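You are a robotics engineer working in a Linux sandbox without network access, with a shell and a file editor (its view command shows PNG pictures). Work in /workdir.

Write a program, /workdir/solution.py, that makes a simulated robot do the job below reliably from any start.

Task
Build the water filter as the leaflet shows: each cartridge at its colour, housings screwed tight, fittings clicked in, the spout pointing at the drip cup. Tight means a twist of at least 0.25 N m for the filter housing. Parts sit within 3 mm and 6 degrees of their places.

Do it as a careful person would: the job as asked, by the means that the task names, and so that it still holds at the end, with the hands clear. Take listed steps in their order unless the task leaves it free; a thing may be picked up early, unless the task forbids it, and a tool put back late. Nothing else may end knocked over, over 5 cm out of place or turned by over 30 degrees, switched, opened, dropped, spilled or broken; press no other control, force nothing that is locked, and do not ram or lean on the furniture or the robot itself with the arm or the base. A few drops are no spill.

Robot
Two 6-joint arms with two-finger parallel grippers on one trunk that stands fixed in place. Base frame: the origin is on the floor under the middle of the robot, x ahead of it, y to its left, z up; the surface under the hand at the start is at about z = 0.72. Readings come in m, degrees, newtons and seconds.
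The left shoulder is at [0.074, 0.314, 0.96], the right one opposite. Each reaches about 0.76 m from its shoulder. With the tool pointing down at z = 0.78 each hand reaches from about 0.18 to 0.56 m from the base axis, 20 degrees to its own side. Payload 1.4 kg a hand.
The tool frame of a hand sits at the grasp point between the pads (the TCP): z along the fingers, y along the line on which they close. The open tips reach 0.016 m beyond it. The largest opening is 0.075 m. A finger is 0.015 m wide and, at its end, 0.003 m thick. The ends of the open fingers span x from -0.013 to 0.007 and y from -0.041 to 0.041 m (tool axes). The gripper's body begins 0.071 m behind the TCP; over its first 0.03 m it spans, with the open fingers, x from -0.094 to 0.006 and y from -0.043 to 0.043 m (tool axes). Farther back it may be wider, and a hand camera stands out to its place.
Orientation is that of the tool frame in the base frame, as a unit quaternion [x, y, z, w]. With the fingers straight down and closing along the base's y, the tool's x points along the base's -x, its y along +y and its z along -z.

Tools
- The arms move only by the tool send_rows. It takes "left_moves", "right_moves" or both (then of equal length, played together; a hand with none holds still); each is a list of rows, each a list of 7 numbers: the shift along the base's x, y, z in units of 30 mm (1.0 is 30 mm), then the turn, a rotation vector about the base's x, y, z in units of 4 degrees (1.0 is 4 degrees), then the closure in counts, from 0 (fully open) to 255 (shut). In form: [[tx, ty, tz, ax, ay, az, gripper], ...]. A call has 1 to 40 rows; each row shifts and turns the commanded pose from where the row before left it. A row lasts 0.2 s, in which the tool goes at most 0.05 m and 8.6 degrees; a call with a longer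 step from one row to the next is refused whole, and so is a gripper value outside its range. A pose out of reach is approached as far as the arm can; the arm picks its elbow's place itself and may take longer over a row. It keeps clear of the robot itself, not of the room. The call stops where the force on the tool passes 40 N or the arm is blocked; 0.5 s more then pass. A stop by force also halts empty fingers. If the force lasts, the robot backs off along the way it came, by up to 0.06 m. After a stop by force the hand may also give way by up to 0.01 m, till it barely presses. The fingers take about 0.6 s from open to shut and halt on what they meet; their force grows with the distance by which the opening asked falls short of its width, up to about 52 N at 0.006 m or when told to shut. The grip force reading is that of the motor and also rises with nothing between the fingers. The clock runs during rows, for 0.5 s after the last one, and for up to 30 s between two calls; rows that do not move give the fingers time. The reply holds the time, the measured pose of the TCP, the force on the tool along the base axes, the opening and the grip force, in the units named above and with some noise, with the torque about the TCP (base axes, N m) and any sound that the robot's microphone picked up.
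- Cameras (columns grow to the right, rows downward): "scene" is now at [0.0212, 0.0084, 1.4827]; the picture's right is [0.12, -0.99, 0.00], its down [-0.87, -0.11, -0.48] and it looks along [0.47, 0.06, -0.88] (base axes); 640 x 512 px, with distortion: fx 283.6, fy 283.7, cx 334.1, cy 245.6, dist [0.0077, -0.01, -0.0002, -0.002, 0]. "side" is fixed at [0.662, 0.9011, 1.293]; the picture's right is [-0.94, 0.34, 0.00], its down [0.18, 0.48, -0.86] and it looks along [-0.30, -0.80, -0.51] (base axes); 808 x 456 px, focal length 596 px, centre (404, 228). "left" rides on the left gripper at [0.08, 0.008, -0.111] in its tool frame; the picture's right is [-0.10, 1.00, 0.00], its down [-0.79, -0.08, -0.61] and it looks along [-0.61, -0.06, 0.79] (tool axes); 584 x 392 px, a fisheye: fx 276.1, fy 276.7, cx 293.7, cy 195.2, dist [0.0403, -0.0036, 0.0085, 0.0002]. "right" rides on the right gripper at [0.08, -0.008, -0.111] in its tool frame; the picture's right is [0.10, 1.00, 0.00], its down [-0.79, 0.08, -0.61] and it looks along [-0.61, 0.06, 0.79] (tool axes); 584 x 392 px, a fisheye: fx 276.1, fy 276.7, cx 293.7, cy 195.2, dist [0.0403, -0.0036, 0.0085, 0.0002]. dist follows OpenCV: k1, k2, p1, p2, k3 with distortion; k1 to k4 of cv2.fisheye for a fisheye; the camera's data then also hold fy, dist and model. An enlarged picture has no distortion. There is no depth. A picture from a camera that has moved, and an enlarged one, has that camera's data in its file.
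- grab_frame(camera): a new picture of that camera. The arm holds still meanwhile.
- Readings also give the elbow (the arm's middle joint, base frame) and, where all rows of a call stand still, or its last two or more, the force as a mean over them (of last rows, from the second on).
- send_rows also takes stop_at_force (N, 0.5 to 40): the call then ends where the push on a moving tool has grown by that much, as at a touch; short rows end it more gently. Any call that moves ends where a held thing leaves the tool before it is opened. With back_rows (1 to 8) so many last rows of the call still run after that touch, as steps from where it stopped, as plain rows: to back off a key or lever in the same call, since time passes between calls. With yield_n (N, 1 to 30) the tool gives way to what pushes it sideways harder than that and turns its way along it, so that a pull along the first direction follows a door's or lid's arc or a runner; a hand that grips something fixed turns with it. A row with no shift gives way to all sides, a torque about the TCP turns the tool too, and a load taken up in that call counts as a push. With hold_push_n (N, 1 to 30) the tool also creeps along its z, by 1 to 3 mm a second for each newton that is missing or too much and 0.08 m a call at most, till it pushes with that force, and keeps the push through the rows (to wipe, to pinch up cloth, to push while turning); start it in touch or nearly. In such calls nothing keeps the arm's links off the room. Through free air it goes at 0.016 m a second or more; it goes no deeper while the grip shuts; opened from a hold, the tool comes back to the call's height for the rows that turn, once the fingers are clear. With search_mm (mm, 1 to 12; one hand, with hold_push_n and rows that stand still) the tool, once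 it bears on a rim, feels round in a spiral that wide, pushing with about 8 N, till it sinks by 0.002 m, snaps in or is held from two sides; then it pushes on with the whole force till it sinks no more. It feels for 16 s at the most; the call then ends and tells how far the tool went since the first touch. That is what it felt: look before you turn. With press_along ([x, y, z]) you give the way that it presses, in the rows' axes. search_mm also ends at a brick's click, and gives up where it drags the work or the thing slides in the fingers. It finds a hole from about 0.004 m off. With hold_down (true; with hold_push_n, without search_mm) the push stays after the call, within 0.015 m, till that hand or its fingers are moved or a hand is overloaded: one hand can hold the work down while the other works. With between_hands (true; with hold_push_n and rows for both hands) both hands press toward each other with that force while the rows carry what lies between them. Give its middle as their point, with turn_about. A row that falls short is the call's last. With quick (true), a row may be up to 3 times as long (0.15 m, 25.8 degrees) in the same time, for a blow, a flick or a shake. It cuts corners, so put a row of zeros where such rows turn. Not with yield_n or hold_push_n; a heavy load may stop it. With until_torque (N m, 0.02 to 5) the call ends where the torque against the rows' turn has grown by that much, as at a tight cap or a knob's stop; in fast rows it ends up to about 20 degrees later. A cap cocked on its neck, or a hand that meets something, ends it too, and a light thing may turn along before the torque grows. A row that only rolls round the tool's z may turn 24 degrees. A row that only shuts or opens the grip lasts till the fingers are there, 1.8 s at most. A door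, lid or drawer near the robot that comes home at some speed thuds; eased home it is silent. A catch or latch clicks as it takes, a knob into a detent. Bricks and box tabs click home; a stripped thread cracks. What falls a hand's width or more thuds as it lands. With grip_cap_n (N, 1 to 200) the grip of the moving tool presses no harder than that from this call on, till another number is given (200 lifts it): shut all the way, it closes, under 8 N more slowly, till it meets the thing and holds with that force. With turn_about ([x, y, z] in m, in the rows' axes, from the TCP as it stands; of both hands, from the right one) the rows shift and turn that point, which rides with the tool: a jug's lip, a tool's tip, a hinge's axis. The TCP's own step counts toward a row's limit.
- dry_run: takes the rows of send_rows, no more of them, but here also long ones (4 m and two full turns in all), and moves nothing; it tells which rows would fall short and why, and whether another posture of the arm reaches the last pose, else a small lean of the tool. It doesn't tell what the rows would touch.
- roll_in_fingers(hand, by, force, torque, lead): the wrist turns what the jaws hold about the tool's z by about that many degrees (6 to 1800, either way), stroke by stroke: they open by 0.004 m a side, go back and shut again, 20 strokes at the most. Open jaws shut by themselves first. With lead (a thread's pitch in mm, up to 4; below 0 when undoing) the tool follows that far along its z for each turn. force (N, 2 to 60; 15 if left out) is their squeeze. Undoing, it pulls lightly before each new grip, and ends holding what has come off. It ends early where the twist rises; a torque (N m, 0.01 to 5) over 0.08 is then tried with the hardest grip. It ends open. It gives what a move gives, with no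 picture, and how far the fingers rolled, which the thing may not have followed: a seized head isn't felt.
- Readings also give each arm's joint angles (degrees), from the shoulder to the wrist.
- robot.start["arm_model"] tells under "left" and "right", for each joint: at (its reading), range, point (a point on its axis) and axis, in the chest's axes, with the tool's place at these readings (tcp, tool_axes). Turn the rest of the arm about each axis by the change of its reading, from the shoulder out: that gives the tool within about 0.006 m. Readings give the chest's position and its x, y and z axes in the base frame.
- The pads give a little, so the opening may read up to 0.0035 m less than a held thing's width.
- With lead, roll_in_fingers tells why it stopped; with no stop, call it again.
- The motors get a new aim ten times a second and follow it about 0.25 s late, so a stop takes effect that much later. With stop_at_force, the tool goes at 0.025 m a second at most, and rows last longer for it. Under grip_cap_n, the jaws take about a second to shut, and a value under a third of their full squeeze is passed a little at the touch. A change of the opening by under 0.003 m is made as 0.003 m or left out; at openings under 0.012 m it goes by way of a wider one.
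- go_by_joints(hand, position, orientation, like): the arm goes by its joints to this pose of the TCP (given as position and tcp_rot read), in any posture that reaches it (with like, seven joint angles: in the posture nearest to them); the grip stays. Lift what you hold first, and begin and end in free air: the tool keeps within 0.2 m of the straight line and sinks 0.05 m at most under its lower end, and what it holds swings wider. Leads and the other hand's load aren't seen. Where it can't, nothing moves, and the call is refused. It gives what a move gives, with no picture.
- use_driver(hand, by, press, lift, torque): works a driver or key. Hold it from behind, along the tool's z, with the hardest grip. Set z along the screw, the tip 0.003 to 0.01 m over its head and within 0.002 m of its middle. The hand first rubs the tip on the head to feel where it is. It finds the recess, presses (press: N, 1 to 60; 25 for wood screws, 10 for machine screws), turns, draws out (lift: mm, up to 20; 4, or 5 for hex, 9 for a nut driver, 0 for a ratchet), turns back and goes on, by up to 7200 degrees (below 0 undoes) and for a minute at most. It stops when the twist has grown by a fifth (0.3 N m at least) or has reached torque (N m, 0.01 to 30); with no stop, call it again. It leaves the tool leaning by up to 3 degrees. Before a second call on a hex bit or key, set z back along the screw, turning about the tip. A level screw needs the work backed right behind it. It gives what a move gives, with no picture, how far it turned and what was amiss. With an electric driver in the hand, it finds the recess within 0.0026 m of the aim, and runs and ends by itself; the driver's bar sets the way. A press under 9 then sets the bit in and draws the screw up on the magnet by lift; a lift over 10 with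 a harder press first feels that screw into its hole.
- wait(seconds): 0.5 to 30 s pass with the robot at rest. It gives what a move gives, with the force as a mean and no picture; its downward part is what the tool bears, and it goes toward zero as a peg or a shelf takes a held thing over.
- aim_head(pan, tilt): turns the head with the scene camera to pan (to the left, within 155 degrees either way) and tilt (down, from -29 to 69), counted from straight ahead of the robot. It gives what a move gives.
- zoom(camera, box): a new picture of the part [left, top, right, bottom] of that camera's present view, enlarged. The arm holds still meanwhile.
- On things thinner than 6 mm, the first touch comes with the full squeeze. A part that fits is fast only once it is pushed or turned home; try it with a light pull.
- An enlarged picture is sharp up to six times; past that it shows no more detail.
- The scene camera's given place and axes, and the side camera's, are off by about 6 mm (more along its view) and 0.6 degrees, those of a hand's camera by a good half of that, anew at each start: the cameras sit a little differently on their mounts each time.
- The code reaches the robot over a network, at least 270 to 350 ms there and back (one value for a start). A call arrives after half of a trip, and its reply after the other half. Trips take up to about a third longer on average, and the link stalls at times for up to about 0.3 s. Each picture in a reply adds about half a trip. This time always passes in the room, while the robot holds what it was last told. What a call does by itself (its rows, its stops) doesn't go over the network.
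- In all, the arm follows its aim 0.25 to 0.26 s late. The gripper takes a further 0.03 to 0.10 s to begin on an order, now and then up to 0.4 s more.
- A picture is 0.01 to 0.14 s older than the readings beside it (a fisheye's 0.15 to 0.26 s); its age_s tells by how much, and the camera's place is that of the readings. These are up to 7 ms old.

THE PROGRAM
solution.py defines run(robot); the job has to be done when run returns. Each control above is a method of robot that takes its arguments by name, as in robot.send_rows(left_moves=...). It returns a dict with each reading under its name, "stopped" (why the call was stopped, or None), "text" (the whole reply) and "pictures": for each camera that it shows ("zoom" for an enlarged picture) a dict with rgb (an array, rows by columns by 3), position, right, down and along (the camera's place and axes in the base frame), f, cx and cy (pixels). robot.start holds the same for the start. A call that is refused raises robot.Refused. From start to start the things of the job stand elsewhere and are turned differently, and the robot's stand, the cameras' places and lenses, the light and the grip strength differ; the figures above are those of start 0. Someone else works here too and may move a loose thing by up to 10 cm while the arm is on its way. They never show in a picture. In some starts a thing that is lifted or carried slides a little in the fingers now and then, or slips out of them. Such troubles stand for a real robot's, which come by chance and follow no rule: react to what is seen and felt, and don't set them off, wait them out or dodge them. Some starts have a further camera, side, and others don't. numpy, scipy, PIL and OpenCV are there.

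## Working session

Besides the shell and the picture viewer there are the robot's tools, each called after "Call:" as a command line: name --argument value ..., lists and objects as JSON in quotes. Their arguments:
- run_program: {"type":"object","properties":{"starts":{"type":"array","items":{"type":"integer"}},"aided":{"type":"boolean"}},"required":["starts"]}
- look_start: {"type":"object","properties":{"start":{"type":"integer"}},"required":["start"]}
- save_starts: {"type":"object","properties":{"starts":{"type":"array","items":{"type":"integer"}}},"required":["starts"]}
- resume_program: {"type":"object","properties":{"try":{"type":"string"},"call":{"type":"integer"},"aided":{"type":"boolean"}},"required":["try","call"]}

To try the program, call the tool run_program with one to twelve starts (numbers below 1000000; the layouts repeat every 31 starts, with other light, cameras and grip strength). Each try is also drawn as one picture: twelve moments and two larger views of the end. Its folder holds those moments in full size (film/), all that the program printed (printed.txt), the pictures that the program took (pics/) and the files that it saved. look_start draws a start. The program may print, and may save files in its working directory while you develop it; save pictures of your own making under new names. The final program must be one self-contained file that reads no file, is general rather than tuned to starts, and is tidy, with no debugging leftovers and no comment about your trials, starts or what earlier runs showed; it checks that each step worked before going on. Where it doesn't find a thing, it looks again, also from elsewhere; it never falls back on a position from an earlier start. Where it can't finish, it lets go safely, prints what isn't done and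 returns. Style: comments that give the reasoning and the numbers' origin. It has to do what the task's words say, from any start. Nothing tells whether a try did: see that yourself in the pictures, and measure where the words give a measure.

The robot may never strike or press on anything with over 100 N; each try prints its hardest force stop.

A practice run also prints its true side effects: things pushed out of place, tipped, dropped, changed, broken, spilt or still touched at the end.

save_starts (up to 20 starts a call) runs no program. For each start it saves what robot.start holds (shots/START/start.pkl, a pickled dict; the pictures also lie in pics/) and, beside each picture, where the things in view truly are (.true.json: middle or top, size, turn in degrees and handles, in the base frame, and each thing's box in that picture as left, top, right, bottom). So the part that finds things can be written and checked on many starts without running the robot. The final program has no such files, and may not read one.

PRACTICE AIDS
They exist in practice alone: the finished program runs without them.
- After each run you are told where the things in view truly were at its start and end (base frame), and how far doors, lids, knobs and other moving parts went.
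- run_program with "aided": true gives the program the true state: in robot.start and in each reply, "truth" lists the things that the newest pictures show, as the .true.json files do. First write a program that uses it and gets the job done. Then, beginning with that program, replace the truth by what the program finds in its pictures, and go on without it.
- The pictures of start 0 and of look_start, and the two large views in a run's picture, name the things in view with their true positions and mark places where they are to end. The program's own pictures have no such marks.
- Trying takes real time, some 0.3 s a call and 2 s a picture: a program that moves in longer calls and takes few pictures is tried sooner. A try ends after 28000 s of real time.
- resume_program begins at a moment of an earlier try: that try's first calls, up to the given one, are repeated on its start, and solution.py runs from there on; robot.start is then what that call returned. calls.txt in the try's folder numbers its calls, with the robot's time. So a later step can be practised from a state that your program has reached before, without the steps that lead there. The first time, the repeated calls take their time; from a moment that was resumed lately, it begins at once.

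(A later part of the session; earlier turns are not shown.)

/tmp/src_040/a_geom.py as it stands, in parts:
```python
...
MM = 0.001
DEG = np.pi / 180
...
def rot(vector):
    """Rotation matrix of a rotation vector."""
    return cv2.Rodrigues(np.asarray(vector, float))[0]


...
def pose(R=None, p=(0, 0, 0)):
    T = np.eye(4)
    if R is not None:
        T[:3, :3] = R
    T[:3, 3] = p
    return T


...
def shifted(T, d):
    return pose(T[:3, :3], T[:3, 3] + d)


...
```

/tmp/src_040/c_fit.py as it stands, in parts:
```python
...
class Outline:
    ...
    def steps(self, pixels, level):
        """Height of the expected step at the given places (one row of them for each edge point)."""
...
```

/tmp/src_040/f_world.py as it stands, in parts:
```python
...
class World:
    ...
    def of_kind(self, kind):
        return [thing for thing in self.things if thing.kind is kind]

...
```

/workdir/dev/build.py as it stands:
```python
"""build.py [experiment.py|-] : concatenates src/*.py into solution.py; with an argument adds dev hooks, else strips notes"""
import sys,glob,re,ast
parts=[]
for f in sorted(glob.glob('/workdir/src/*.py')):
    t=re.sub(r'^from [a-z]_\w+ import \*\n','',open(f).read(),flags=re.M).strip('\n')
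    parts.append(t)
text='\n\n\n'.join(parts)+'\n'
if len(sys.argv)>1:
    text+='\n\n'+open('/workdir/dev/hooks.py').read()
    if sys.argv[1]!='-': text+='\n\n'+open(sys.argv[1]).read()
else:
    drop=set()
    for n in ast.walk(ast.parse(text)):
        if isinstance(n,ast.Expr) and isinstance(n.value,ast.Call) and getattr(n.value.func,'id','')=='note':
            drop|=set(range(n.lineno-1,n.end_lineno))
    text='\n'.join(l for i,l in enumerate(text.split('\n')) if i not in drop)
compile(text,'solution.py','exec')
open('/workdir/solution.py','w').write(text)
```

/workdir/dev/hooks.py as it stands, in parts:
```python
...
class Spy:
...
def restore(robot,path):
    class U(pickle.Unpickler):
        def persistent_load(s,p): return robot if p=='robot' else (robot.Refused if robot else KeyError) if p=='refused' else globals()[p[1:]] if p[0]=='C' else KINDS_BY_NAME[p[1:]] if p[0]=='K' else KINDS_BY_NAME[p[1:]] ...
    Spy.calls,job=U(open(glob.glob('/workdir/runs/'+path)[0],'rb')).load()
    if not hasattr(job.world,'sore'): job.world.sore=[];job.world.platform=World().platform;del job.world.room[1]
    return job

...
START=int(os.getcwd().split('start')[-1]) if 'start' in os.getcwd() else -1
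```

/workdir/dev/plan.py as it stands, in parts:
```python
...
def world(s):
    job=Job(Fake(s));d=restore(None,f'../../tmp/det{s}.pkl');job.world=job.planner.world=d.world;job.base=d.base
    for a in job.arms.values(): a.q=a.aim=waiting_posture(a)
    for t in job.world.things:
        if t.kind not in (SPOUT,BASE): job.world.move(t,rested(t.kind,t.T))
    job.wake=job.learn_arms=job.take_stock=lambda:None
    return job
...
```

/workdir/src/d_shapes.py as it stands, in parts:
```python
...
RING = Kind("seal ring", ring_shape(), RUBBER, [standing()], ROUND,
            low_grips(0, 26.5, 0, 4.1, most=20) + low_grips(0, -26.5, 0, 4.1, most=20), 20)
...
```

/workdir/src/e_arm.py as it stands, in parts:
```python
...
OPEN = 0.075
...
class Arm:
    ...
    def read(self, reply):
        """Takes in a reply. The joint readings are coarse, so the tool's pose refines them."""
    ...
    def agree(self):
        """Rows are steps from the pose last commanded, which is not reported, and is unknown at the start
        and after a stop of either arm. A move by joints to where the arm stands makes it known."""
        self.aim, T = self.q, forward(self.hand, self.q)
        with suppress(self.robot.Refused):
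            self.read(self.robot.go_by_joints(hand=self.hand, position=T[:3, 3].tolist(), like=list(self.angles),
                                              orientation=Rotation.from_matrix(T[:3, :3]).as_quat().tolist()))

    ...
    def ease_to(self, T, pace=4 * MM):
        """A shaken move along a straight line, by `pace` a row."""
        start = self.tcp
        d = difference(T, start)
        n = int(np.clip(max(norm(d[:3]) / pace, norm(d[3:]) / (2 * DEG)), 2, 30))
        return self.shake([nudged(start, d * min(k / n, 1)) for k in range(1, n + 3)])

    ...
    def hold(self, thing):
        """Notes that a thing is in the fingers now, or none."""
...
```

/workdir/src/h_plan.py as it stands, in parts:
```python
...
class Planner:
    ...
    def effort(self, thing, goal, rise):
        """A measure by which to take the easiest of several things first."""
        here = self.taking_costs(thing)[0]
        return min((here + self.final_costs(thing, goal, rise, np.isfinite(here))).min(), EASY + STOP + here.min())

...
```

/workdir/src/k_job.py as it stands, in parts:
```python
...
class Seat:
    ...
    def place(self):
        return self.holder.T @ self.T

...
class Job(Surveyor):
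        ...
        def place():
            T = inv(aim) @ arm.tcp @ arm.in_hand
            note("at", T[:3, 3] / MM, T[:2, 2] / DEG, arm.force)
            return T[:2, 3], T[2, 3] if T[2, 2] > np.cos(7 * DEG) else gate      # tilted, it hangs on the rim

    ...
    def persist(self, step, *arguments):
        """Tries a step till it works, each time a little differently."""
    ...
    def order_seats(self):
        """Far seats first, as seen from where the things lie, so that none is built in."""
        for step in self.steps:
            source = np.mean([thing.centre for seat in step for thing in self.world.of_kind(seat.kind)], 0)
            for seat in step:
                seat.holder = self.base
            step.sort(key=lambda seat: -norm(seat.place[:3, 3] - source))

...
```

```bash
cd /workdir && cat dev/hooks.py; cat dev/plan.py; cat dev/x32.py; cat dev/off.py; sed -n 200,309p src/d_shapes.py
```

```text
import pickle, time, os, sys, glob, traceback
np.set_printoptions(precision=2, suppress=True, linewidth=200)
cv2.setNumThreads(1)
U6=np.repeat([MM,DEG],3)
def dump(name,obj): pickle.dump(obj,open(name+'.pkl','wb'))
def pack(view): return dict(pic=dict(rgb=view.rgb,f=view.f,cx=view.centre[0]+.5,cy=view.centre[1]+.5),T=view.T)
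class Spy:
    calls=0;t=0;log=[];pics=0;Refused=KeyError
    def __init__(s,robot): s._r=robot;s.start=robot.start;Spy.Refused=robot.Refused
    def __getattr__(s,n):
        f=getattr(s._r,n)
        def g(**k):
            if time.time()-T0>LIMIT*60: note('TIME LIMIT');print('TIME LIMIT');raise SystemExit
            r=f(**k);Spy.calls+=1;Spy.t=r.get('time_s',Spy.t)
            if n=='send_rows' and (r['stopped'] or 'out of reach' in r['text'] or 'sound' in r or 'heard' in r['text']):
                note('REPLY',r['stopped'],[r[h+'_ft_torque'] for h in SIDE if h+'_moves' in k],{a:b for a,b in r.items() if not a.startswith(('left_','right_','chest','head','time','text','pictures','stopped','truth'))})
            return r
        return g
def note(*w):
    w=list(w)
    if len(w)>2 and isinstance(w[1],Fit):
        f=w[1];w[1:3]=['sup %.2f n %d sh %.2f'%(f.support,f.count,f.share),difference(f.T,w[2])/U6]
    w=[round(float(x),2) if isinstance(x,(float,np.floating)) else x for x in w]
    if w[0]=='grip': w[-1]=w[-1]/U6
    print('#%d %.0fs'%(Spy.calls,Spy.t),*w,file=open('notes.txt','a'))
_read=Arm.read
def _r(self,reply):
    _read(self,reply);self.reply=reply
Arm.read=_r
_send=Arm.send
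def _s(self,aims,**k):
    a0,q0=self.aim,self.q;r=_send(self,aims,**k);pickle.dump(dict(call=Spy.calls,hand=self.hand,aim0=a0,q0=q0,aims=np.array(aims),aim=self.aim,q=self.q,force=self.force,torque=self.torque,opening=self.opening,squeeze=self.squeeze,held=self.held and self.held.kind.name,who=sys._getframe(1).f_code.co_name,stop=r),open('moves.pkl','ab'));return r
Arm.send=_s
_vi=View.__init__
def _v(self,p,T): _vi(self,p,T);self.key=(p.get('position'),p.get('along'),p['f'])
View.__init__=_v
_locate=Hands.locate
def _l(self,view,thing,cov,T=None):
    f=_locate(self,view,thing,cov,T)
    if not hasattr(view,'marked'): view.marked=view.rgb[...,::-1].copy();view.marked[view.free==0]//=2;view.call=Spy.calls
    pickle.dump(dict(call=view.call,kind=thing.kind.name,viewT=view.T,f=view.f,key=view.key,free=np.packbits(view.free[::2,::2]),T0=thing.T if T is None else T,cov=cov,T=f.T,sup=f.support,who=sys._getframe(1).f_code.co_name,covers=[(t.kind.name,t.T) for t in self.world.things if t is not thing]),open('fits.pkl','ab'))
    o=Outline(view,thing.shape,f.T,most=1000)
    if o.count:
        gap,clear=o.match(2*o.grain)
        for u,g,c in zip(o.pixels,gap,clear): cv2.circle(view.marked,tuple((u*16).astype(int).tolist()),16,(0,255,0) if abs(g)<1.2*o.grain and c>.25 else (255,0,255),-1,cv2.LINE_AA,4)
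    os.makedirs('fits',exist_ok=True);cv2.imwrite('fits/%04d.jpg'%view.call,view.marked)
    return f
Hands.locate=_l
class _P(pickle.Pickler):
    def persistent_id(s,o):
        if isinstance(o,Spy): return 'robot'
        if o is Spy.Refused: return 'refused'
        if isinstance(o,Kind) and o.name in KINDS_BY_NAME: return 'K'+o.name
        if isinstance(o,Shape):
            for k in KINDS_BY_NAME.values():
                if k.shape is o: return 'S'+k.name
        if isinstance(o,type) and o.__name__ in globals() and globals()[o.__name__] is o and o.__module__==Arm.__module__: return 'C'+o.__name__
KINDS_BY_NAME={k.name:k for k in [v for v in list(globals().values()) if isinstance(v,Kind)]+CARTRIDGES}
def checkpoint(job,tag):
    for a in job.arms.values(): a.reply=None
    os.makedirs('ck',exist_ok=True)
    with open('ck/%04d.pkl'%Spy.calls,'wb') as f: _P(f).dump((Spy.calls,job))
    note('CHECKPOINT',tag,'cpu %.0f'%time.process_time())
def restore(robot,path):
    class U(pickle.Unpickler):
        def persistent_load(s,p): return robot if p=='robot' else (robot.Refused if robot else KeyError) if p=='refused' else globals()[p[1:]] if p[0]=='C' else KINDS_BY_NAME[p[1:]] if p[0]=='K' else KINDS_BY_NAME[p[1:]].shape
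    Spy.calls,job=U(open(glob.glob('/workdir/runs/'+path)[0],'rb')).load()
    if not hasattr(job.world,'sore'): job.world.sore=[];job.world.platform=World().platform;del job.world.room[1]
    return job

at=lambda x,y,z,yaw=0: pose(spin(2,yaw*DEG),np.array([x,y,z])*MM)
T0=time.time();LIMIT=75;RESUME=None;UNTIL=None;SAVE_VIEWS=False
_persist=Job.persist
def _p(self,step,*a):
    tag=step.__name__
    if tag=='advance': x=next(x for st in self.steps for x in st if not x.done);tag='%s %s %d'%('screw' if x.placed else 'install',x.kind.name,x.T[0,3]/MM)
    if tag in self.__dict__.setdefault('_done',set()): return
    checkpoint(self,tag)
    if UNTIL and UNTIL in tag: raise SystemExit
    r=_persist(self,step,*a)
    if ' ' not in tag: self._done.add(tag)
    return r
Job.persist=_p
_survey=Surveyor.survey
def _sv(self,*a,**k):
    V=_survey(self,*a,**k)
    if SAVE_VIEWS: dump('survey_%04d'%Spy.calls,[dict(pack(v),free=np.packbits(v.free)) for v in V])
    return V
Surveyor.survey=_sv
_run=run
def run(robot):
    global Job
    robot=Spy(robot);J=Job
    if RESUME:
        job=restore(robot,RESUME);Job=lambda r:job
    try: _run(robot)
    except SystemExit: pass
    except Exception:
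        note(traceback.format_exc());print(traceback.format_exc()[-400:])
    Job=J
    note('END cpu %.0f'%time.process_time());print('calls',Spy.calls,'troubles',open('notes.txt').read().count('TROUBLE'))
import fcntl,ctypes,gc
def _slot():
    while True:
        for k in range(4):
            f=open('/tmp/slot%d'%k,'w')
            try: fcntl.flock(f,fcntl.LOCK_EX|fcntl.LOCK_NB);return f
            except OSError: f.close()
        import select;select.select([],[],[],1)
_ts=Surveyor.take_stock
def take_stock(self):
    held=[];sv=Surveyor.survey
    def survey(s,*a,**k):
        V=sv(s,*a,**k)
        if not held: held.append(_slot())
        return V
    Surveyor.survey=survey
    try: return _ts(self)
    finally:
        Surveyor.survey=sv;gc.collect();ctypes.CDLL('libc.so.6').malloc_trim(0)
        for f in held: f.close()
Surveyor.take_stock=take_stock
START=int(os.getcwd().split('start')[-1]) if 'start' in os.getcwd() else -1
"plan.py [-v] S... : runs the job's planning and routing with a perfect robot on a detected world"
import sys;sys.path[:0]=['/workdir/dev']
from off import *
import off,time
class Fake:
    Refused=KeyError
    def __init__(s,n): s.start=pickle.load(open(f'/workdir/shots/{n}/start.pkl','rb'))
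def send(self,aims,**k):
    if not np.all(np.isfinite(aims)): raise Trouble('the pose is out of reach')
    self.aim=self.q=np.array(aims[-1]);Count.rows+=len(aims);Count.calls+=1
    if self.held: self.held.T=self.tcp@self.in_hand
class Count: rows=calls=0
def follow(self,corners,speed=.18,**k): Count.rows+=len(self.paced(corners,speed));return send(self,corners)
def shake(self,path,**k): self.side=np.zeros(6);Count.rows+=6;return send(self,[self.exact_joints_for(T) for T in path])
def grip(self,w,**k): self.opening=w if w else self.width
Arm.send=send;Arm.follow=follow;Arm.shake=shake;Arm.grip=grip;Arm.exert=lambda *a:None;Arm.relax=lambda *a:None
Arm.land=lambda s,T:s.ease_to(T)
Hands.frame=lambda *a:None;Hands.see_held=Hands.see_holder=lambda *a,**k:None;Hands.see_loose=lambda *a:np.zeros(3)
Job.take_aim=lambda s,arm,seat,under:seat.place
def click(s,arm,seat): seat.placed=seat.done=True;seat.thing.holder=s.base;s.let_go(arm);seat.thing.T=seat.place
Job.click=click;Arm.agree=lambda s:None
def sits(s,arm,seat,proud): seat.thing.T=seat.place@pose(None,Z*.008*(proud>.01));return True
Job.sits=sits
def screw(self,seat):
    arm,lean,start,end=self.stroke(seat.thing);self.go(arm,arm.joints_for(shifted(self.screw_grip(seat.thing,lean,start),Z*45*MM)));seat.done=True;sits(self,arm,seat,0)
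Job.screw=screw;Job.persist=off._persist
off.checkpoint=lambda *a:None
def world(s):
    job=Job(Fake(s));d=restore(None,f'../../tmp/det{s}.pkl');job.world=job.planner.world=d.world;job.base=d.base
    for a in job.arms.values(): a.q=a.aim=waiting_posture(a)
    for t in job.world.things:
        if t.kind not in (SPOUT,BASE): job.world.move(t,rested(t.kind,t.T))
    job.wake=job.learn_arms=job.take_stock=lambda:None
    return job
if __name__=='__main__':
    v='-v' in sys.argv
    for s in [a for a in sys.argv[1:] if a!='-v']:
        out=[]
        def nt(*a):
            if a[0]=='PLAN': out.append('%s:%.1f%s%d'%(a[1].split()[-1][:4],a[2],a[3][0],a[4]))
            if a[0]=='target' and not a[1]: out.append('via')
            if a[0]=='STROKE': out.append('S%.1f%s%d/%d'%(a[1],a[2][0],a[3][0],a[3][1]-a[3][2]))
            if a[0]=='TROUBLE': out.append('!'+str(a[2])[:22]+'!') if out[-1][0]!='!' else 0
            if v and a[0] in('PLAN','STROKE','TROUBLE','stops','noway'): print('%.0f'%(time.time()-t0),*a)
        off.note=nt;job=world(int(s));t0=time.time();Count.rows=Count.calls=0
        try: job.build()
        except Trouble as e: out.append('STOPPED')
        print(s,'cpu %.0f rows %d'%(time.time()-t0,Count.rows),*out,flush=True)
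import sys;sys.path[:0]=['/workdir/dev']
from off import *
np.set_printoptions(precision=2,suppress=True,linewidth=200)
for ck in ('040_start25/ck/0686.pkl','040_start48/ck/0779.pkl'):
  for nospout in (0,1):
    job=restore(None,ck);w=job.world;w.sore=[]
    k=w.of_kind(KNOB)[0];sp=w.of_kind(SPOUT)[0]
    if nospout:
        s=job.seats[-1];sp.T,sp.holder=s.place,job.base
        print('  seat grips with spout in',np.isfinite(job.planner.final_costs(k,[x for x in job.seats if x.kind is KNOB][0].release_place,44*MM)).sum())
    else: print(ck,'spout',sp.T[:3,3],sp.T[:3,0])
    arm=job.arms['right']
    for skw in (0,-15,15,-30,30):
      out=[]
      for lenient in (False,True):
        T=turned(k.T,Z*skw*DEG,apply(k.T,Z*0.012))
        tcp=(T@KNOB.turns@np.array([g.T for g in KNOB.grips])[:,None]).reshape(-1,4,4)
        op=np.repeat([min(g.width+SPARE,OPEN) for g in KNOB.grips],36)
        c=w.stance_costs(arm,tcp,op,rise_for(k,k.T,tcp),lenient)
        i=np.argmin(c);out.append('n %d best %.1f g%d z%s'%(np.isfinite(c).sum(),c[i],i//36,tcp[i,:3,2]) if np.isfinite(c[i]) else '-')
      print('  nospout',nospout,'skew',skw,out)
"offline: from off import *  -> names of solution.py; job=restore(None,'013_start0/ck_cal.pkl')"
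import sys;sys.path[:0]=['/workdir/dev']
exec(compile(open('/workdir/solution.py').read(),'solution.py','exec'),globals())
from sheet import sheet
def note(*w):
    w=list(w)
    if len(w)>2 and isinstance(w[1],Fit):
        f=w[1];w[1:3]=['sup %.2f n %d sh %.2f'%(f.support,f.count,f.share),difference(f.T,w[2])/U6]
    print(*w)

import json
def records(path):
    out=[]
    for f in sorted(glob.glob('/workdir/runs/'+path)):
        with open(f,'rb') as h:
            while 1:
                try: out.append(dict(pickle.load(h),run=os.path.dirname(f)))
                except EOFError: break
    return out
_js={}
def view_of(r):
    if r['run'] not in _js: _js[r['run']]=[(f,json.load(open(f))) for f in glob.glob(r['run']+'/pics/*zoom.json')]
    f,j=min(_js[r['run']],key=lambda x:norm(np.subtract(x[1]['position'],r['key'][0]))*100+norm(np.subtract(x[1]['along'],r['key'][1]))*10+abs(x[1]['f']-r['key'][2])*.01)
    v=View(dict(j,rgb=cv2.imread(f[:-4]+'png')[...,::-1].copy()),r['viewT']);v.free=np.kron(np.unpackbits(r['free'])[:292*292].reshape(292,292),np.ones((2,2),np.uint8))
    v.covers=[(KINDS_BY_NAME[k].shape,T,1.5*MM) for k,T in r['covers'] if k in KINDS_BY_NAME];return v
    s = Shape(8)
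    for p, q, inner in (((0, 0), (580, 0), Y), ((0, 0), (0, 1000), X), ((580, 0), (580, 1000), -X)):
        s.line((*p, 0), (*q, 0), Z, Z, NONE, BRIGHT, inner)
    s.box((0, 0, -30), (580, 2000, 0))
    return s.close()


def finger_shape(opening):
    """Edges of the fingers that their own camera sees, in the tool frame."""
    s = Shape(1.5)
    h, face = opening / MM / 2 + 0.3, (0.6, 0, -0.8)
    for k in (1, -1):
        for p, q, inner in (((-9.1, 0, 13), (-32.1, 0, -20), k * Y), ((5.6, 3.23, 12), (7.6, 5.52, -10), -k * Y),
                            ((7.6, 9.49, -22), (8.6, 16.78, -42), -k * Y), ((5, 0.8, 16), (5, 2.05, 16), -Z)):
            s.line(*((x, k * (h + y), z) for x, y, z in (p, q)), face, face, NONE, DARK, inner)
    s.box((-30, -1, -60), (-28, 1, -58))
    return s.close()


# Grips are poses of the TCP in the thing's frame. The pads' place that takes the thing lies at the
# very tip for low things and deeper for tall ones, which need a long line of contact.
TIP, PAD = np.array([-1.5, 0, 11]) * MM, np.array([-4, 0, 1]) * MM


class Grip:
    """cost: how ill it suits the final placing; infinite if it only serves to move the thing about."""

    def __init__(self, point, width, lean, bearing=0, anchor=TIP, cost=0.0, roll=0):
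        R = attitude(bearing * DEG, lean * DEG, roll * DEG)
        self.T = pose(R, np.multiply(point, MM) - R @ anchor)
        self.width, self.cost = width * MM, cost


def low_grips(x, y, z, width, cost=0.0, most=60, bearing=0):
    """Grips at any useful lean whose fingertips reach down to height z. Over a lean of `most` they
    suit the final placing less and less."""
    return [Grip((x, y, z + 5 * np.cos(lean * DEG) + 6 * abs(np.sin(lean * DEG))), width, lean, bearing,
                 cost=cost + (max(lean - most, 0) / 8) ** 2) for lean in range(-20, 61, 10)]


def side_grips(heights, width, anchor, least=np.inf):
    """Grips across a round thing that stands or lies. Under a lean of `least` the camera would not
    see past the thing to where it is to go. Leans near 55 suit both a lying and a standing thing."""
    return [Grip((0, 0, z), width, lean, anchor=anchor,
                 cost=max(0, (least + 20 - lean) / 30) if least <= lean <= 90 else np.inf)
            for z in heights for lean in (-130, -110, -90, -70, -50, -20, 0, 20, 30, 40, 50, 55, 60, 70, 80, 90, 110, 130)]


def end_grips(low, high):
    """Grips on the two ends of a short thing, for when its sides are barred."""
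    return [Grip((0, 0, (low + high) / 2), high - low, 90, cost=np.inf, roll=roll) for roll in (90, -90)]


def standing(height=0.0):
    return pose(None, Z * height * MM)


def lying(radius):
    return pose(spin(1, np.pi / 2), Z * radius * MM)


def both_ways(kind, T):
    """A pose, and for a fitting whose barrel looks the same end for end, that pose as well."""
    return [T] + [T @ pose(spin(1, np.pi), Z * 22.2 * MM)] * (kind in (KNOB, NIPPLE))


class Kind:
    """colour: that by which it is spotted; rests: the ways it can lie on the table; turns: how many
    turns about its z look alike; squeeze and weight in N."""

    def __init__(self, name, shape, colour=None, rests=(), turns=1, grips=(), squeeze=0.0, weight=0.1):
        self.name, self.shape, self.colour, self.rests = name, shape, colour, rests
        self.grips, self.squeeze, self.weight = grips, squeeze, weight
        self.turns = poses(spin(2, np.arange(turns) * 2 * np.pi / turns), np.zeros(3))
        self.round = turns == ROUND


ROUND = 36
OBSTACLE = Kind("obstacle", None)
TABLE_TOP = Kind("table", table_shape())
LEAFLET = Kind("leaflet", leaflet_shape(), rests=[pose(spin(1, 28 * DEG))])
BASE = Kind("base", base_shape(), NAVY, [standing(0.7)])
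BLOCK = Kind("block", block_shape(), CLAY, [standing()], 2)
RACK = Kind("rack", rack_shape(), CLAY, [standing()], 2)
# A ring has to stay round, so it is taken by its wall. A finger that leans much meets the collar's rim
# before the ring is round it.
RING = Kind("seal ring", ring_shape(), RUBBER, [standing()], ROUND,
            low_grips(0, 26.5, 0, 4.1, most=20) + low_grips(0, -26.5, 0, 4.1, most=20), 20)
CARTRIDGES = [Kind(name + " cartridge", cartridge_shape(mix, colour), colour, [standing(), lying(18.7)], ROUND,
                   side_grips((60, 80), 36, PAD, 30), 25, 1.0)
              for name, mix, colour in (("sediment", BLUE, NAVY), ("carbon", DARK, BLACK), ("ceramic", ORANGE, CLAY))]
DISC = Kind("spacer disc", disc_shape(), LEAF, [standing()], ROUND, low_grips(0, 0, 2, 45.5), 20)
HOUSING = Kind("housing", housing_shape(), NAVY, [standing(), lying(28.65)], ROUND,
               side_grips((75, 100), 53.4, PAD, 40) + side_grips((45, 90), 53.4, TIP), 25, 1.0)
CUP = Kind("drip cup", cup_shape(), BLACK, [standing()], 2,
           low_grips(0, 0, 9, 49) + low_grips(0, 22.9, 8, 3.2, cost=0.3) + low_grips(0, -22.9, 8, 3.2, cost=0.3)
           + low_grips(37.5, 0, 8, 3.2, bearing=90, cost=0.3) + low_grips(-37.5, 0, 8, 3.2, bearing=90, cost=0.3), 12)
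GRID = Kind("drip grid", grid_shape(), BARS, [standing()], 2,
            low_grips(0, 0, 15, 5.9, bearing=90) + low_grips(0, 0, 15, 17.8, cost=0.4), 20)
KNOB = Kind("knob", knob_shape(), NAVY, [lying(13.93), pose(spin(1, np.pi), Z * 22.2 * MM)], ROUND,
            side_grips([12], 27.9, TIP, 20) + side_grips([-9], 10, TIP) + end_grips(-STEM, 22.2), 45)
NIPPLE = Kind("inlet nipple", nipple_shape(), BRASS, [lying(10)], ROUND,
              side_grips([15], 20, TIP, 20) + side_grips([-9], 10, TIP) + side_grips([33], 13, TIP)
              + end_grips(-STEM, 38), 45)
# Taken from the side of its outlet, the spout hides its own stem from the camera: a last resort.
SPOUT = Kind("spout", spout_shape(), None, [], 1,
             [Grip((0, 0, z), 9.8, lean, bearing, PAD, cost + abs(np.sin(bearing * DEG)) / 2 + 1.5 * (bearing == 180))
              for z, cost in ((50, 0), (75, 0.1), (92, 0.6)) for lean in range(-20, 71, 10)
              for bearing in (*range(-120, 121, 30), 180)], 50)
FITTINGS = (KNOB, NIPPLE, SPOUT)
```

```bash
cd /workdir && (time python3 dev/plan.py 0 12 > /tmp/p0.txt 2>&1 &  python3 dev/plan.py 16 3 > /tmp/p1.txt 2>&1; wait); cat /tmp/p0.txt /tmp/p1.txt; ls runs/040_start26/ck runs/040_start73/ck runs/040_start21/ck runs/040_start20/ck | tr '\n' ' '; ./n 040_start26 100 150 | cut -c1-170
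```

```text
Traceback (most recent call last):
  File "/workdir/dev/plan.py", line 46, in <module>
    try: job.build()
         ~~~~~~~~~^^
  File "solution.py", line 2592, in build
    self.persist(self.advance)
    ~~~~~~~~~~~~^^^^^^^^^^^^^^
  File "solution.py", line 2558, in persist
    return step(*arguments)
  File "solution.py", line 2574, in advance
    (make_fast if seat.placed else self.install)(seat)
    ~~~~~~~~~~~~~~~~~~~~~~~~~~~~~~~~~~~~~~~~~~~~^^^^^^
  File "solution.py", line 2448, in install
    self.set_on(arm, seat)
    ~~~~~~~~~~~^^^^^^^^^^^
  File "solution.py", line 2368, in set_on
    return self.hook_ring(arm, seat)
           ~~~~~~~~~~~~~~^^^^^^^^^^^
  File "solution.py", line 2395, in hook_ring
    self.take_aim(arm, seat, None, fresh=True, bend=5)
    ~~~~~~~~~~~~~^^^^^^^^^^^^^^^^^^^^^^^^^^^^^^^^^^^^^
TypeError: <lambda>() got an unexpected keyword argument 'fresh'
Traceback (most recent call last):
  File "/workdir/dev/plan.py", line 46, in <module>
    try: job.build()
         ~~~~~~~~~^^
  File "solution.py", line 2592, in build
    self.persist(self.advance)
    ~~~~~~~~~~~~^^^^^^^^^^^^^^
  File "solution.py", line 2558, in persist
    return step(*arguments)
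  File "solution.py", line 2574, in advance
    (make_fast if seat.placed else self.install)(seat)
    ~~~~~~~~~~~~~~~~~~~~~~~~~~~~~~~~~~~~~~~~~~~~^^^^^^
  File "solution.py", line 2448, in install
    self.set_on(arm, seat)
    ~~~~~~~~~~~^^^^^^^^^^^
  File "solution.py", line 2368, in set_on
    return self.hook_ring(arm, seat)
           ~~~~~~~~~~~~~~^^^^^^^^^^^
  File "solution.py", line 2395, in hook_ring
    self.take_aim(arm, seat, None, fresh=True, bend=5)
    ~~~~~~~~~~~~~^^^^^^^^^^^^^^^^^^^^^^^^^^^^^^^^^^^^^
TypeError: <lambda>() got an unexpected keyword argument 'fresh'
runs/040_start20/ck: 0000.pkl 0006.pkl 0041.pkl 0079.pkl 0492.pkl  runs/040_start21/ck: 0000.pkl 0006.pkl 0041.pkl 0079.pkl 0184.pkl 0218.pkl 0352.pkl 0376.pkl 0400.pkl 0428.pkl 0455.pkl 0479.pkl 0503.pkl 0539.pkl 0592.pkl 0629.pkl 0688.pkl 0755.pkl 0808.pkl 0832.pkl 0856.pkl 0904.pkl 0962.pkl 0989.pkl  runs/040_start26/ck: 0000.pkl 0006.pkl 0041.pkl 0079.pkl 0102.pkl 0124.pkl 0313.pkl  runs/040_start73/ck: 0000.pkl 0006.pkl 0041.pkl 0079.pkl 0295.pkl #102 base 0.93 n 97 [-0.8 0.2 0.2 -0.1 0 0]
#102 seated seal ring 1.0 17 [-0.1 -1.2 -1.1] [0.8 0.4] -0.0
#102 CHECKPOINT install seal ring -88 cpu 87
#102 target True [0.5 0.1 0.8] 48 26
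#102 PLAN seal ring 0.71 left 9 35
#107 loose 1.00 n 110 [-1 -0.9 0.8 -0.1 0.5 0] 1.0 []
#108 land [-0.6 1.1 -1.6]
#109 down [-0.8 1.2 -0.8]
#110 down [-0.7 0.6 0.8]
#111 grip 2.9 20.1 [-0.6 0.2 0.8 0.1 0.1 0]
#113 held 1.00 n 91 [0.5 -0.2 0.5 -0.2 0.6 0]
#116 held 1.00 n 91 [0.1 0 -0.6 -0.3 0.2 0]
#117 base 0.66 n 99 [-0.6 1.3 -1.3 0.4 0 0.1]
#118 land [-1.2 0.1 0.3]
#119 held 1.00 n 92 [0 0.1 -0.5 -0.2 0.2 0]
#120 base 0.80 n 86 [-0.2 0.7 0.6 -0.1 0.1 0.1]
#121 at [0.2 -1.3 14]
#124 base 0.98 n 116 [-0.4 -0.4 0.3 0 -0.1 -0.1]
#124 seated seal ring 1.0 29 [0.3 -1.1 -1.7] [-1.4 0.6] -0.0
#124 CHECKPOINT install seal ring 0 cpu 89
#124 target True [0.5 0 0.8] 48 30
#124 PLAN seal ring 0.82 right 13 10
#129 loose 0.96 n 118 [0 -2.2 -0.4 0.1 0 0] 1.0 []
#130 land [-0.5 -0.3 -0.7]
#131 down [-0.6 0 0]
#132 grip 3.2 16.2 [-0.5 0 0 0.2 0 0.2]
#134 held 0.91 n 96 [0.4 -1.9 1.4 -0.6 1.2 0.1]
#136 held 0.88 n 99 [0.6 0.5 -3.9 -2.8 -2.7 -0.1]
#137 base 0.95 n 255 [0.6 -0.7 -1.3 -0.1 -0.2 0]
#138 land [-0.5 -0.9 1]
#139 held 0.89 n 99 [0 0 0.1 -0.2 -0.1 0]
#140 base 0.95 n 219 [0.8 -0.5 0.7 0 -0.1 -0.1]
#141 at [1.5 1.3 13.5]
#144 base 0.96 n 236 [-0.3 0.5 0.2 0 0.1 0]
#144 seated seal ring 0.95 111 [-0.8 0.8 9.4] [13.8 -3.5] 0.44
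#144 TROUBLE advance it does not sit as it should
#144 PLAN seal ring 0.24 left 23 0
#149 loose 0.84 n 86 [-1.1 -1.3 -0.1 0.3 0.1 0.3] 1.0 []
#150 land [-1.6 0.2 -2.5]
real	0m1.995s
user	0m1.658s
sys	0m0.123s
```

```bash
cd /workdir && sed -i 's/Job.take_aim=lambda s,arm,seat,under:seat.place/Job.take_aim=lambda s,arm,seat,under,**k:seat.place/' dev/plan.py && (python3 dev/plan.py 0 12 > /tmp/p0.txt 2>&1 &  python3 dev/plan.py 16 3 > /tmp/p1.txt 2>&1; wait); cat /tmp/p0.txt /tmp/p1.txt; for r in 73 21 20; do echo == $r; ./n 040_start$r 79 104 | cut -c1-150; done
```

```text
0 cpu 5 rows 2752 ring:0.7l9 !it does not go round t! ring:0.9l4 !it does not go round t! ring:1.1l4 !it does not go round t! ring:1.0l4 !it does not go round t! ring:1.3l3 !it does not go round t! ring:1.5l3 !it does not go round t! ring:1.7l3 !it does not go round t! ring:1.8l4 !it does not go round t! ring:1.6l3 !it does not go round t! STOPPED
12 cpu 5 rows 2705 ring:0.7r9 !it does not go round t! ring:0.9r10 !it does not go round t! ring:0.9r13 !it does not go round t! ring:1.0r3 !it does not go round t! ring:1.0r4 !it does not go round t! ring:1.2r4 !it does not go round t! ring:1.3r3 !it does not go round t! ring:1.5r2 !it does not go round t! ring:1.2r4 !it does not go round t! STOPPED
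16 cpu 5 rows 2668 ring:0.8l1 !it does not go round t! ring:1.1l13 !it does not go round t! ring:1.3l13 !it does not go round t! ring:1.3l12 !it does not go round t! ring:1.4l12 !it does not go round t! ring:1.2l10 !it does not go round t! ring:2.0l9 !it does not go round t! ring:1.7l9 !it does not go round t! ring:1.7l11 !it does not go round t! STOPPED
3 cpu 8 rows 2898 ring:1.0l0 !it does not go round t! ring:1.3l0 !it does not go round t! ring:1.5l10 !it does not go round t! ring:1.6l1 !it does not go round t! ring:2.5l9 !it does not go round t! ring:2.9l5 !it does not go round t! ring:1.1l13 !it does not go round t! ring:1.8l13 !it does not go round t! ring:1.3l4 !it does not go round t! STOPPED
== 73
#79 CHECKPOINT order_seats cpu 89
#79 CHECKPOINT install seal ring 88 cpu 89
#79 target True [0.5 -0.1 0.8] 45 28
#79 PLAN seal ring 0.63 right 1 35
#84 loose 1.00 n 100 [0.1 -0.4 -0.3 0.1 0.2 0] 1.0 []
#85 land [-1.3 -0.5 -1.5]
#86 down [0 -1.2 0.8]
#87 grip 3.5 21.9 [-0.1 -0.8 1 0.1 0.1 -0.1]
#89 held 1.00 n 90 [4.4 -1.3 -0.3 -0.3 -7.3 0.3]
#91 held 1.00 n 89 [-0.1 0.2 -0.4 0 0.1 0]
#92 base 0.71 n 98 [-0.2 -0.2 -1.1 -0.3 0.3 0.1]
#93 land [-1.2 -2.7 -0.7]
#94 land [1.9 1 -0.2]
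#95 land [-0.5 0.2 -2.2]
#96 held 1.00 n 89 [-0.1 0.1 -0.4 0.3 0.3 -0.1]
#97 base 0.80 n 87 [0.5 -0.5 1 0.1 -0.3 -0.3]
#98 at [1.9 -1.3 13.9]
#101 base 0.83 n 127 [-1 -0.4 -0.1 0 -0.1 0.1]
#101 seated seal ring 0.86 95 [-0.9 0.6 8.1] [4.5 15.4] -0.44
#101 TROUBLE advance it does not sit as it should
#101 PLAN seal ring 0.25 right 23 8
#104 loose 0.73 n 45 [3.1 0.6 -4.6 12.9 -11.2 -27.3] 1.0 []
#104 TROUBLE advance seen from close by, that grip has no room
#104 PLAN seal ring 0.55 right 18 20
== 21
#79 CHECKPOINT order_seats cpu 81
#79 CHECKPOINT install seal ring 88 cpu 81
#79 target True [0.5 -0.1 0.8] 48 26
#79 PLAN seal ring 0.7 right 1 35
#84 loose 1.00 n 101 [-0.2 -1.3 0.5 -0.1 0.3 0] 1.0 []
#85 land [-0.3 -0.5 -1.3]
#86 down [0.5 -1.1 0.5]
#87 grip 2.7 21.6 [1.2 0.1 1.3 0.2 0 -0.1]
#89 held 1.00 n 90 [6.5 -0.5 -1.7 1.5 -1.9 0.3]
#92 held 1.00 n 91 [0 0.2 -0.5 -0.1 0.2 0]
#93 base 0.79 n 106 [-0.1 0.3 -0.7 -0.3 0 0]
#94 land [-0.3 -0.7 -3]
#95 land [-0.4 -0.5 -0.1]
#96 held 1.00 n 92 [-0.1 0.1 -0.3 0.5 0.4 -0.1]
#97 base 0.87 n 89 [-1.5 -0.1 -0.2 -0.4 0.1 0.2]
#98 at [1.1 -3.9 14.2]
#101 base 0.82 n 120 [1.4 -1.3 0.9 0.5 -0.2 -0.3]
#101 seated seal ring 0.98 101 [-0.5 -2 10.9] [-0.5 -23.9] -0.12
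#101 TROUBLE advance it does not sit as it should
#101 PLAN seal ring 0.22 right 19 9
#104 loose 1.00 n 118 [0.8 0.5 0.2 0.2 -0.3 0.7] 1.0 []
== 20
#79 CHECKPOINT order_seats cpu 79
#79 CHECKPOINT install seal ring 88 cpu 79
#79 target True [0.5 0 0.8] 47 32
#79 PLAN seal ring 0.77 left 9 0
#82 loose 1.00 n 111 [-1.1 0.1 0.9 -0.2 0.3 0] 1.0 []
#83 land [0.6 0.5 -1.2]
#84 down [-1.4 0.8 -0.7]
#85 down [-0.7 0.9 -0.4]
#86 grip 2.8 22.9 [-0.6 0.8 -0.3 0.2 0 -0.1]
#88 held 1.00 n 90 [-0.3 0.5 -0.1 -0.8 0.5 0]
#91 held 1.00 n 90 [0.1 0.1 -0.2 0 0.1 0]
#92 base 0.79 n 87 [0.8 1.2 0.2 0.3 -0.1 -0.1]
#93 REPLY stopped in row 9 (left hand): the held thing left the tool
#94 TROUBLE advance stopped in row 9 (left hand): the held thing left the tool
#101 PLAN seal ring 0.22 left 22 9
#104 loose 0.96 n 122 [-1.3 -0.5 -0.3 0.2 0 0.4] 1.0 []
```

```bash
cd /workdir && sed -i "s/if v and a\[0\] in('PLAN',/if v and a[0] in('hook','PLAN',/" dev/plan.py && python3 dev/plan.py -v 0 2>&1 | head -12 | cut -c1-220; grep -n "def attitude" -A14 src/a_geom.py src/b_kin.py; grep -n "def turned" -A6 src/a_geom.py; grep -n "def ring_shape" -A10 src/d_shapes.py
```

```text
1 PLAN seal ring 0.7288199193597396 left 9 0
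1 hook [-2.72 -0.  ] [-2.72 -0.  ] [7.98 0.  ] 13.071631467636502 13.071631467636502 [11.91  9.67 11.91]
1 hook [-2.72 -0.  ] [-2.72 -0.  ] [7.98 0.  ] 13.071631467636502 13.071631467636502 [11.91  9.67 11.91]
1 hook [-2.72 -0.  ] [-2.72 -0.  ] [7.98 0.  ] 13.071631467636502 13.071631467636502 [11.91  9.67 11.91]
1 hook [-2.72 -0.  ] [-2.72 -0.  ] [7.98 0.  ] 13.071631467636502 13.071631467636502 [11.91  9.67 11.91]
1 TROUBLE advance it does not go round the collar
1 PLAN seal ring 0.8850781664934285 left 4 20
1 hook [-2.69 -0.04] [-2.69 -0.04] [7.97 0.01] 13.068803673468103 13.068803673468103 [11.91  9.67 11.9 ]
1 hook [-2.69 -0.04] [-2.69 -0.04] [7.97 0.01] 13.068803673468103 13.068803673468103 [11.91  9.67 11.9 ]
1 hook [-2.69 -0.04] [-2.69 -0.04] [7.97 0.01] 13.068803673468103 13.068803673468103 [11.91  9.67 11.9 ]
1 hook [-2.69 -0.04] [-2.69 -0.04] [7.97 0.01] 13.068803673468103 13.068803673468103 [11.91  9.67 11.9 ]
1 TROUBLE advance it does not go round the collar
src/b_kin.py:94:def attitude(bearing, lean, roll=0.0):
src/b_kin.py-95-    """The tool pointing down, leant toward a bearing (the camera goes low), then rolled."""
src/b_kin.py-96-    return spin(2, bearing) @ spin(1, np.pi / 2 - np.asarray(lean)) @ TOOL @ spin(2, roll)
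38:def turned(T, vector, about):
39-    """T turned by a rotation vector about a point."""
40-    R = rot(vector)
41-    return pose(R @ T[:3, :3], about + R @ (T[:3, 3] - about))
42-
43-
44-def nudged(T, d):
43:def ring_shape():
44-    s = Shape(2.5, 8)
45-    s.lathe(RED, (24.4, 3.15), (24.4, .85), (25.25, 0), (27.7, 0), (28.55, .85), (28.55, 3.15), (27.7, 4),
46-            (25.25, 4), (24.4, 3.15), (24.4, .85))
47-    s.drum(28.5, 0, 4, RUBBER, bore=24.4)
48-    return s.close()
49-
50-
51-def cartridge_shape(mix, colour):
52-    s = Shape(2.5)
53-    s.flank((0, 0, 7), (0, 0, 98), 18.2, 18.2, mix)
```

```bash
cd /workdir && python3 - <<'E'
t=open('dev/plan.py').read()
t=t.replace("def click(s,arm,seat)","""_hook=Job.hook_ring
def hook(s,arm,seat):
    try: _hook(s,arm,seat)
    except Trouble as e:
        if 'round the collar' not in str(e): raise
        arm.ease_to(shifted(arm.tcp,-Z*.02))
Job.hook_ring=hook
def click(s,arm,seat)""",1)
open('dev/plan.py','w').write(t)
E
(python3 dev/plan.py 0 12 > /tmp/p0.txt 2>&1 &  python3 dev/plan.py 16 3 > /tmp/p1.txt 2>&1; wait); cat /tmp/p0.txt /tmp/p1.txt
cat > exp_ring.py <<'E'
CK={26:('040_start26/ck/0124.pkl',0,'right',[-.8,.8,9.4],[13.8,-3.5]),73:('040_start73/ck/0079.pkl',88,'right',[-.9,.6,8.1],[4.5,15.4]),
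    21:('040_start21/ck/0079.pkl',88,'right',[-.5,-2,10.9],[-.5,-23.9])}
def run(robot):
    ck,x,hand,off,tilt=CK[START]
    robot=Spy(robot);job=restore(robot,ck);Spy.calls=0
    for a in job.arms.values(): a.read(robot.start);a.hold(None);a.closure=float(np.clip(255*(1-a.opening/OPEN),0,255));a.agree()
    job.order_seats()
    for s in job.seats:
        if s.kind is RING: s.release=17.7*MM
    seat=[s for s in job.steps[0] if abs(s.T[0,3]/MM-x)<1][0]
    ring=min((t for t in job.world.of_kind(RING) if t not in [s.thing for s in job.seats]),key=lambda t:job.planner.effort(t,seat.release_place,seat.rise+5*MM))
    ring.T=seat.place@pose(rot(np.array([-tilt[1],tilt[0],0])*DEG),np.array(off)*MM);seat.thing=ring;ring.holder=job.base
    job.active=job.arms[hand];job.active.width=4.1*MM
    job.persist(job.advance)
    print(open('notes.txt').read())
E
python3 dev/build.py exp_ring.py
```

```text
0 cpu 14 rows 3500 ring:0.7l9 ring:0.8r10 ring:0.7l0 cart:1.2l30 cart:1.1l30 cart:1.1r31 disc:1.7l5 disc:0.7r6 disc:0.8r5 hous:1.3l31 S1.4r40/119 hous:1.3l31 S1.3l29/130 via hous:1.2l71 hous:1.1l32 S1.2l29/140 cup:2.8l23 grid:2.5l13 via nipp:3.2r35 nipp:2.6r12 knob:1.7r12 spou:1.2r154
12 cpu 13 rows 3829 ring:0.7r9 ring:0.8l9 ring:0.7r0 cart:1.4l29 cart:1.1r31 cart:1.1r31 disc:0.7l5 disc:0.7r5 disc:0.7r6 hous:1.0l33 S1.1r40/150 hous:1.2l31 S1.2r29/139 hous:1.8l14 S1.1l29/150 via cup:0.5r39 cup:1.1r24 via grid:0.7l9 grid:3.1l16 via knob:1.3r37 knob:1.5l12 via nipp:0.8r55 nipp:1.7r12 via spou:0.8r219 spou:5.3r279
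16 cpu 22 rows 3957 ring:0.8l1 ring:0.9l10 ring:1.1r9 cart:1.2l30 cart:1.1l30 cart:1.7l28 disc:0.8r6 disc:0.7r5 disc:0.7r0 hous:1.1l32 S1.1r40/150 hous:1.2l31 S1.0l10/210 via hous:0.6l51 hous:1.1l32 S1.0l10/210 cup:0.8r23 grid:2.6l10 via knob:2.1r35 !no free way! via nipp:1.2r50 nipp:2.4r12 via knob:1.8r17 knob:1.7l12 via spou:0.5r264 via spou:0.5r274 spou:2.2l274
3 cpu 17 rows 3682 ring:1.0l0 ring:1.0l1 ring:1.0l3 cart:1.3l28 cart:1.2l30 cart:2.8r30 disc:1.1r6 disc:0.9r5 disc:0.9r4 hous:1.1l32 S1.2r40/140 hous:1.5l32 S1.1l10/190 via hous:0.7l38 hous:1.1l32 S0.9l10/210 via cup:0.9l14 cup:0.8r14 grid:2.3l6 via nipp:0.6l15 nipp:1.3l12 via knob:1.3r36 knob:2.2r12 spou:1.7r144
```

Call:
resume_program --try "040_start26" --call 144

```text
start 26: the program ran to its end; ended at 323 s after 14 calls; force stops 0; side effects: none; picture: runs/041_start26/film.png
truly, at the start (base frame, m): water filter base middle [0.443, 0.01, 0.75], turned -91.0 degrees; seal ring middle [0.271, 0.11, 0.734], turned -90.0 degrees; sediment cartridge middle [0.335, 0.224, 0.777], turned 180.0 degrees; spacer disc middle [0.518, -0.198, 0.725], turned -82.0 degrees; seal ring middle [0.271, 0.022, 0.734], turned -90.0 degrees; carbon cartridge middle [0.475, 0.208, 0.777], turned -107.0 degrees; spacer disc middle [0.603, -0.369, 0.725], turned 83.0 degrees; seal ring middle [0.27, -0.066, 0.734], turned -90.0 degrees; ceramic cartridge middle [0.548, 0.215, 0.777], turned -1.0 degrees; spacer disc middle [0.613, -0.296, 0.725], turned -109.0 degrees; drip cup middle [0.272, -0.185, 0.73], turned -90.0 degrees; drip grid middle [0.303, 0.339, 0.733], turned -167.0 degrees; filter housing middle [0.411, 0.399, 0.748], turned -20.0 degrees; filter housing middle [0.426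, 0.295, 0.785], turned -111.0 degrees; filter housing middle [0.57, 0.376, 0.748], turned 103.0 degrees; inlet nipple middle [0.323, -0.385, 0.73], turned 114.0 degrees
truly, at the end (base frame, m): water filter base middle [0.443, 0.01, 0.75], turned -91.0 degrees; seal ring middle [0.474, 0.098, 0.758], turned 159.0 degrees; sediment cartridge middle [0.335, 0.224, 0.777], turned 180.0 degrees; spacer disc middle [0.518, -0.198, 0.725], turned -82.0 degrees; seal ring middle [0.471, -0.079, 0.758], turned 45.0 degrees; carbon cartridge middle [0.475, 0.208, 0.777], turned -107.0 degrees; spacer disc middle [0.603, -0.369, 0.725], turned 83.0 degrees; seal ring middle [0.473, 0.01, 0.758], turned -173.0 degrees; ceramic cartridge middle [0.548, 0.215, 0.777], turned -1.0 degrees; spacer disc middle [0.613, -0.296, 0.725], turned -109.0 degrees; drip cup middle [0.272, -0.185, 0.73], turned -90.0 degrees; drip grid middle [0.303, 0.339, 0.733], turned -167.0 degrees; filter housing middle [0.411, 0.399, 0.748], turned -20.0 degrees; filter housing middle [0.426, 0.295, 0.785], turned -111.0 degrees; filter housing middle [0.57, 0.376, 0.748], turned 103.0 degrees; inlet nipple middle [0.323, -0.385, 0.73], turned 114.0 degrees
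#2 293s CHECKPOINT install seal ring 0 cpu 1
#2 293s press 2.2 left 0.0 10.0
#7 304s base sup 0.95 n 196 sh 0.37 [ 1.05 -0.36 -0.09  0.11 -0.24  0.1 ]
#8 308s land [-1.65 -0.18 -2.32]
#9 310s land [ 0.41 -0.64  1.05]
#10 310s base sup 0.92 n 194 sh 0.36 [-0.12 -0.55 -0.39  0.02  0.01 -0.07]
#11 314s land [-1.26  0.06 -0.42]
#12 319s pressed [ 3.86 -1.89  8.29]
#14 323s base sup 0.96 n 215 sh 0.40 [ 0.18  0.    0.72 -0.04 -0.03  0.03]
#14 323s seated seal ring 0.95 42 [ 0.25 -0.29 -1.14] [0.13 0.01] -0.0
```

Call:
resume_program --try "040_start73" --call 101

```text
start 73: the program ran to its end; ended at 264 s after 27 calls; force stops 0; side effects: none; picture: runs/042_start73/film.png
truly, at the start (base frame, m): water filter base middle [0.463, 0.017, 0.75], turned -90.0 degrees; seal ring middle [0.321, 0.141, 0.734], turned -99.0 degrees; sediment cartridge middle [0.394, 0.23, 0.777], turned -38.0 degrees; spacer disc middle [0.405, -0.195, 0.725], turned -79.0 degrees; seal ring middle [0.306, 0.054, 0.734], turned -99.0 degrees; carbon cartridge middle [0.514, 0.249, 0.777], turned 21.0 degrees; spacer disc middle [0.508, -0.215, 0.725], turned -167.0 degrees; seal ring middle [0.292, -0.033, 0.734], turned -99.0 degrees; ceramic cartridge middle [0.584, 0.264, 0.777], turned 152.0 degrees; spacer disc middle [0.561, -0.304, 0.725], turned 168.0 degrees; drip cup middle [0.307, -0.162, 0.73], turned -92.0 degrees; drip grid middle [0.305, 0.255, 0.733], turned 178.0 degrees; filter housing middle [0.334, 0.381, 0.748], turned -158.0 degrees; filter housing middle [0.479, 0.38, 0.748], turned -130.0 degrees; filter housing middle [0.628, 0.362, 0.748], turned -40.0 degrees; inlet nipple middle [0.517, -0.303, 0.732], turned -120.0 degrees
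truly, at the end (base frame, m): water filter base middle [0.463, 0.017, 0.75], turned -90.0 degrees; seal ring middle [0.32, 0.139, 0.734], turned -99.0 degrees; sediment cartridge middle [0.394, 0.23, 0.777], turned -38.0 degrees; spacer disc middle [0.405, -0.195, 0.725], turned -79.0 degrees; seal ring middle [0.306, 0.052, 0.734], turned -99.0 degrees; carbon cartridge middle [0.514, 0.249, 0.777], turned 21.0 degrees; spacer disc middle [0.508, -0.215, 0.725], turned -167.0 degrees; seal ring middle [0.494, -0.07, 0.758], turned 44.0 degrees; ceramic cartridge middle [0.584, 0.264, 0.777], turned 152.0 degrees; spacer disc middle [0.561, -0.304, 0.725], turned 168.0 degrees; drip cup middle [0.307, -0.162, 0.73], turned -92.0 degrees; drip grid middle [0.305, 0.255, 0.733], turned 178.0 degrees; filter housing middle [0.334, 0.381, 0.748], turned -158.0 degrees; filter housing middle [0.479, 0.38, 0.748], turned -130.0 degrees; filter housing middle [0.628, 0.362, 0.748], turned -40.0 degrees; inlet nipple middle [0.517, -0.303, 0.732], turned -120.0 degrees
#2 200s CHECKPOINT install seal ring 88 cpu 1
#2 200s press 1.86 right 0.0 20.0
#5 208s base sup 0.81 n 187 sh 0.37 [ 0.28 -0.75 -0.99 -0.08 -0.09 -0.03]
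#6 211s land [ 0.22 -0.09 -1.4 ]
#7 211s base sup 0.80 n 178 sh 0.39 [ 0.75 -0.21  0.05  0.01  0.02 -0.17]
#8 215s land [-0.88 -1.41 -2.34]
#9 218s land [-0.86 -0.59 -0.86]
#10 223s pressed [0.91 1.79 8.52]
#12 227s base sup 0.79 n 227 sh 0.45 [-0.4   0.78  0.18  0.04 -0.13  0.13]
#12 227s seated seal ring 0.95 85 [0.07 1.33 8.72] [16.58 -6.04] 0.94
#12 227s TROUBLE advance it is wedged on its collar
#12 227s PLAN seal ring 0.38 right 2 12
#15 232s loose sup 0.93 n 105 sh 0.77 [-0.81  1.23  0.2   0.18  0.16  0.49] 1.0 []
#15 232s TROUBLE advance seen from close by, that grip has no room
#15 232s press 3.34 right 30.0 10.0
#18 239s base sup 0.85 n 175 sh 0.31 [ 0.36  0.48  0.29  0.15  0.13 -0.11]
#19 243s land [-0.79  0.95  1.94]
#20 245s land [-0.22 -0.14  0.67]
#21 245s base sup 0.87 n 172 sh 0.31 [-0.82 -0.85 -0.71 -0.15  0.04  0.  ]
#22 249s land [-0.88 -1.07 -3.63]
#23 252s land [1.64 0.04 0.41]
#24 255s land [0.86 0.59 0.65]
#25 260s pressed [3.29 4.05 7.96]
#27 264s base sup 0.89 n 228 sh 0.41 [ 0.68  0.09  0.51  0.04 -0.06  0.02]
#27 264s seated seal ring 0.93 45 [-0.14  1.15 -0.34] [0.66 0.45] -0.0
```

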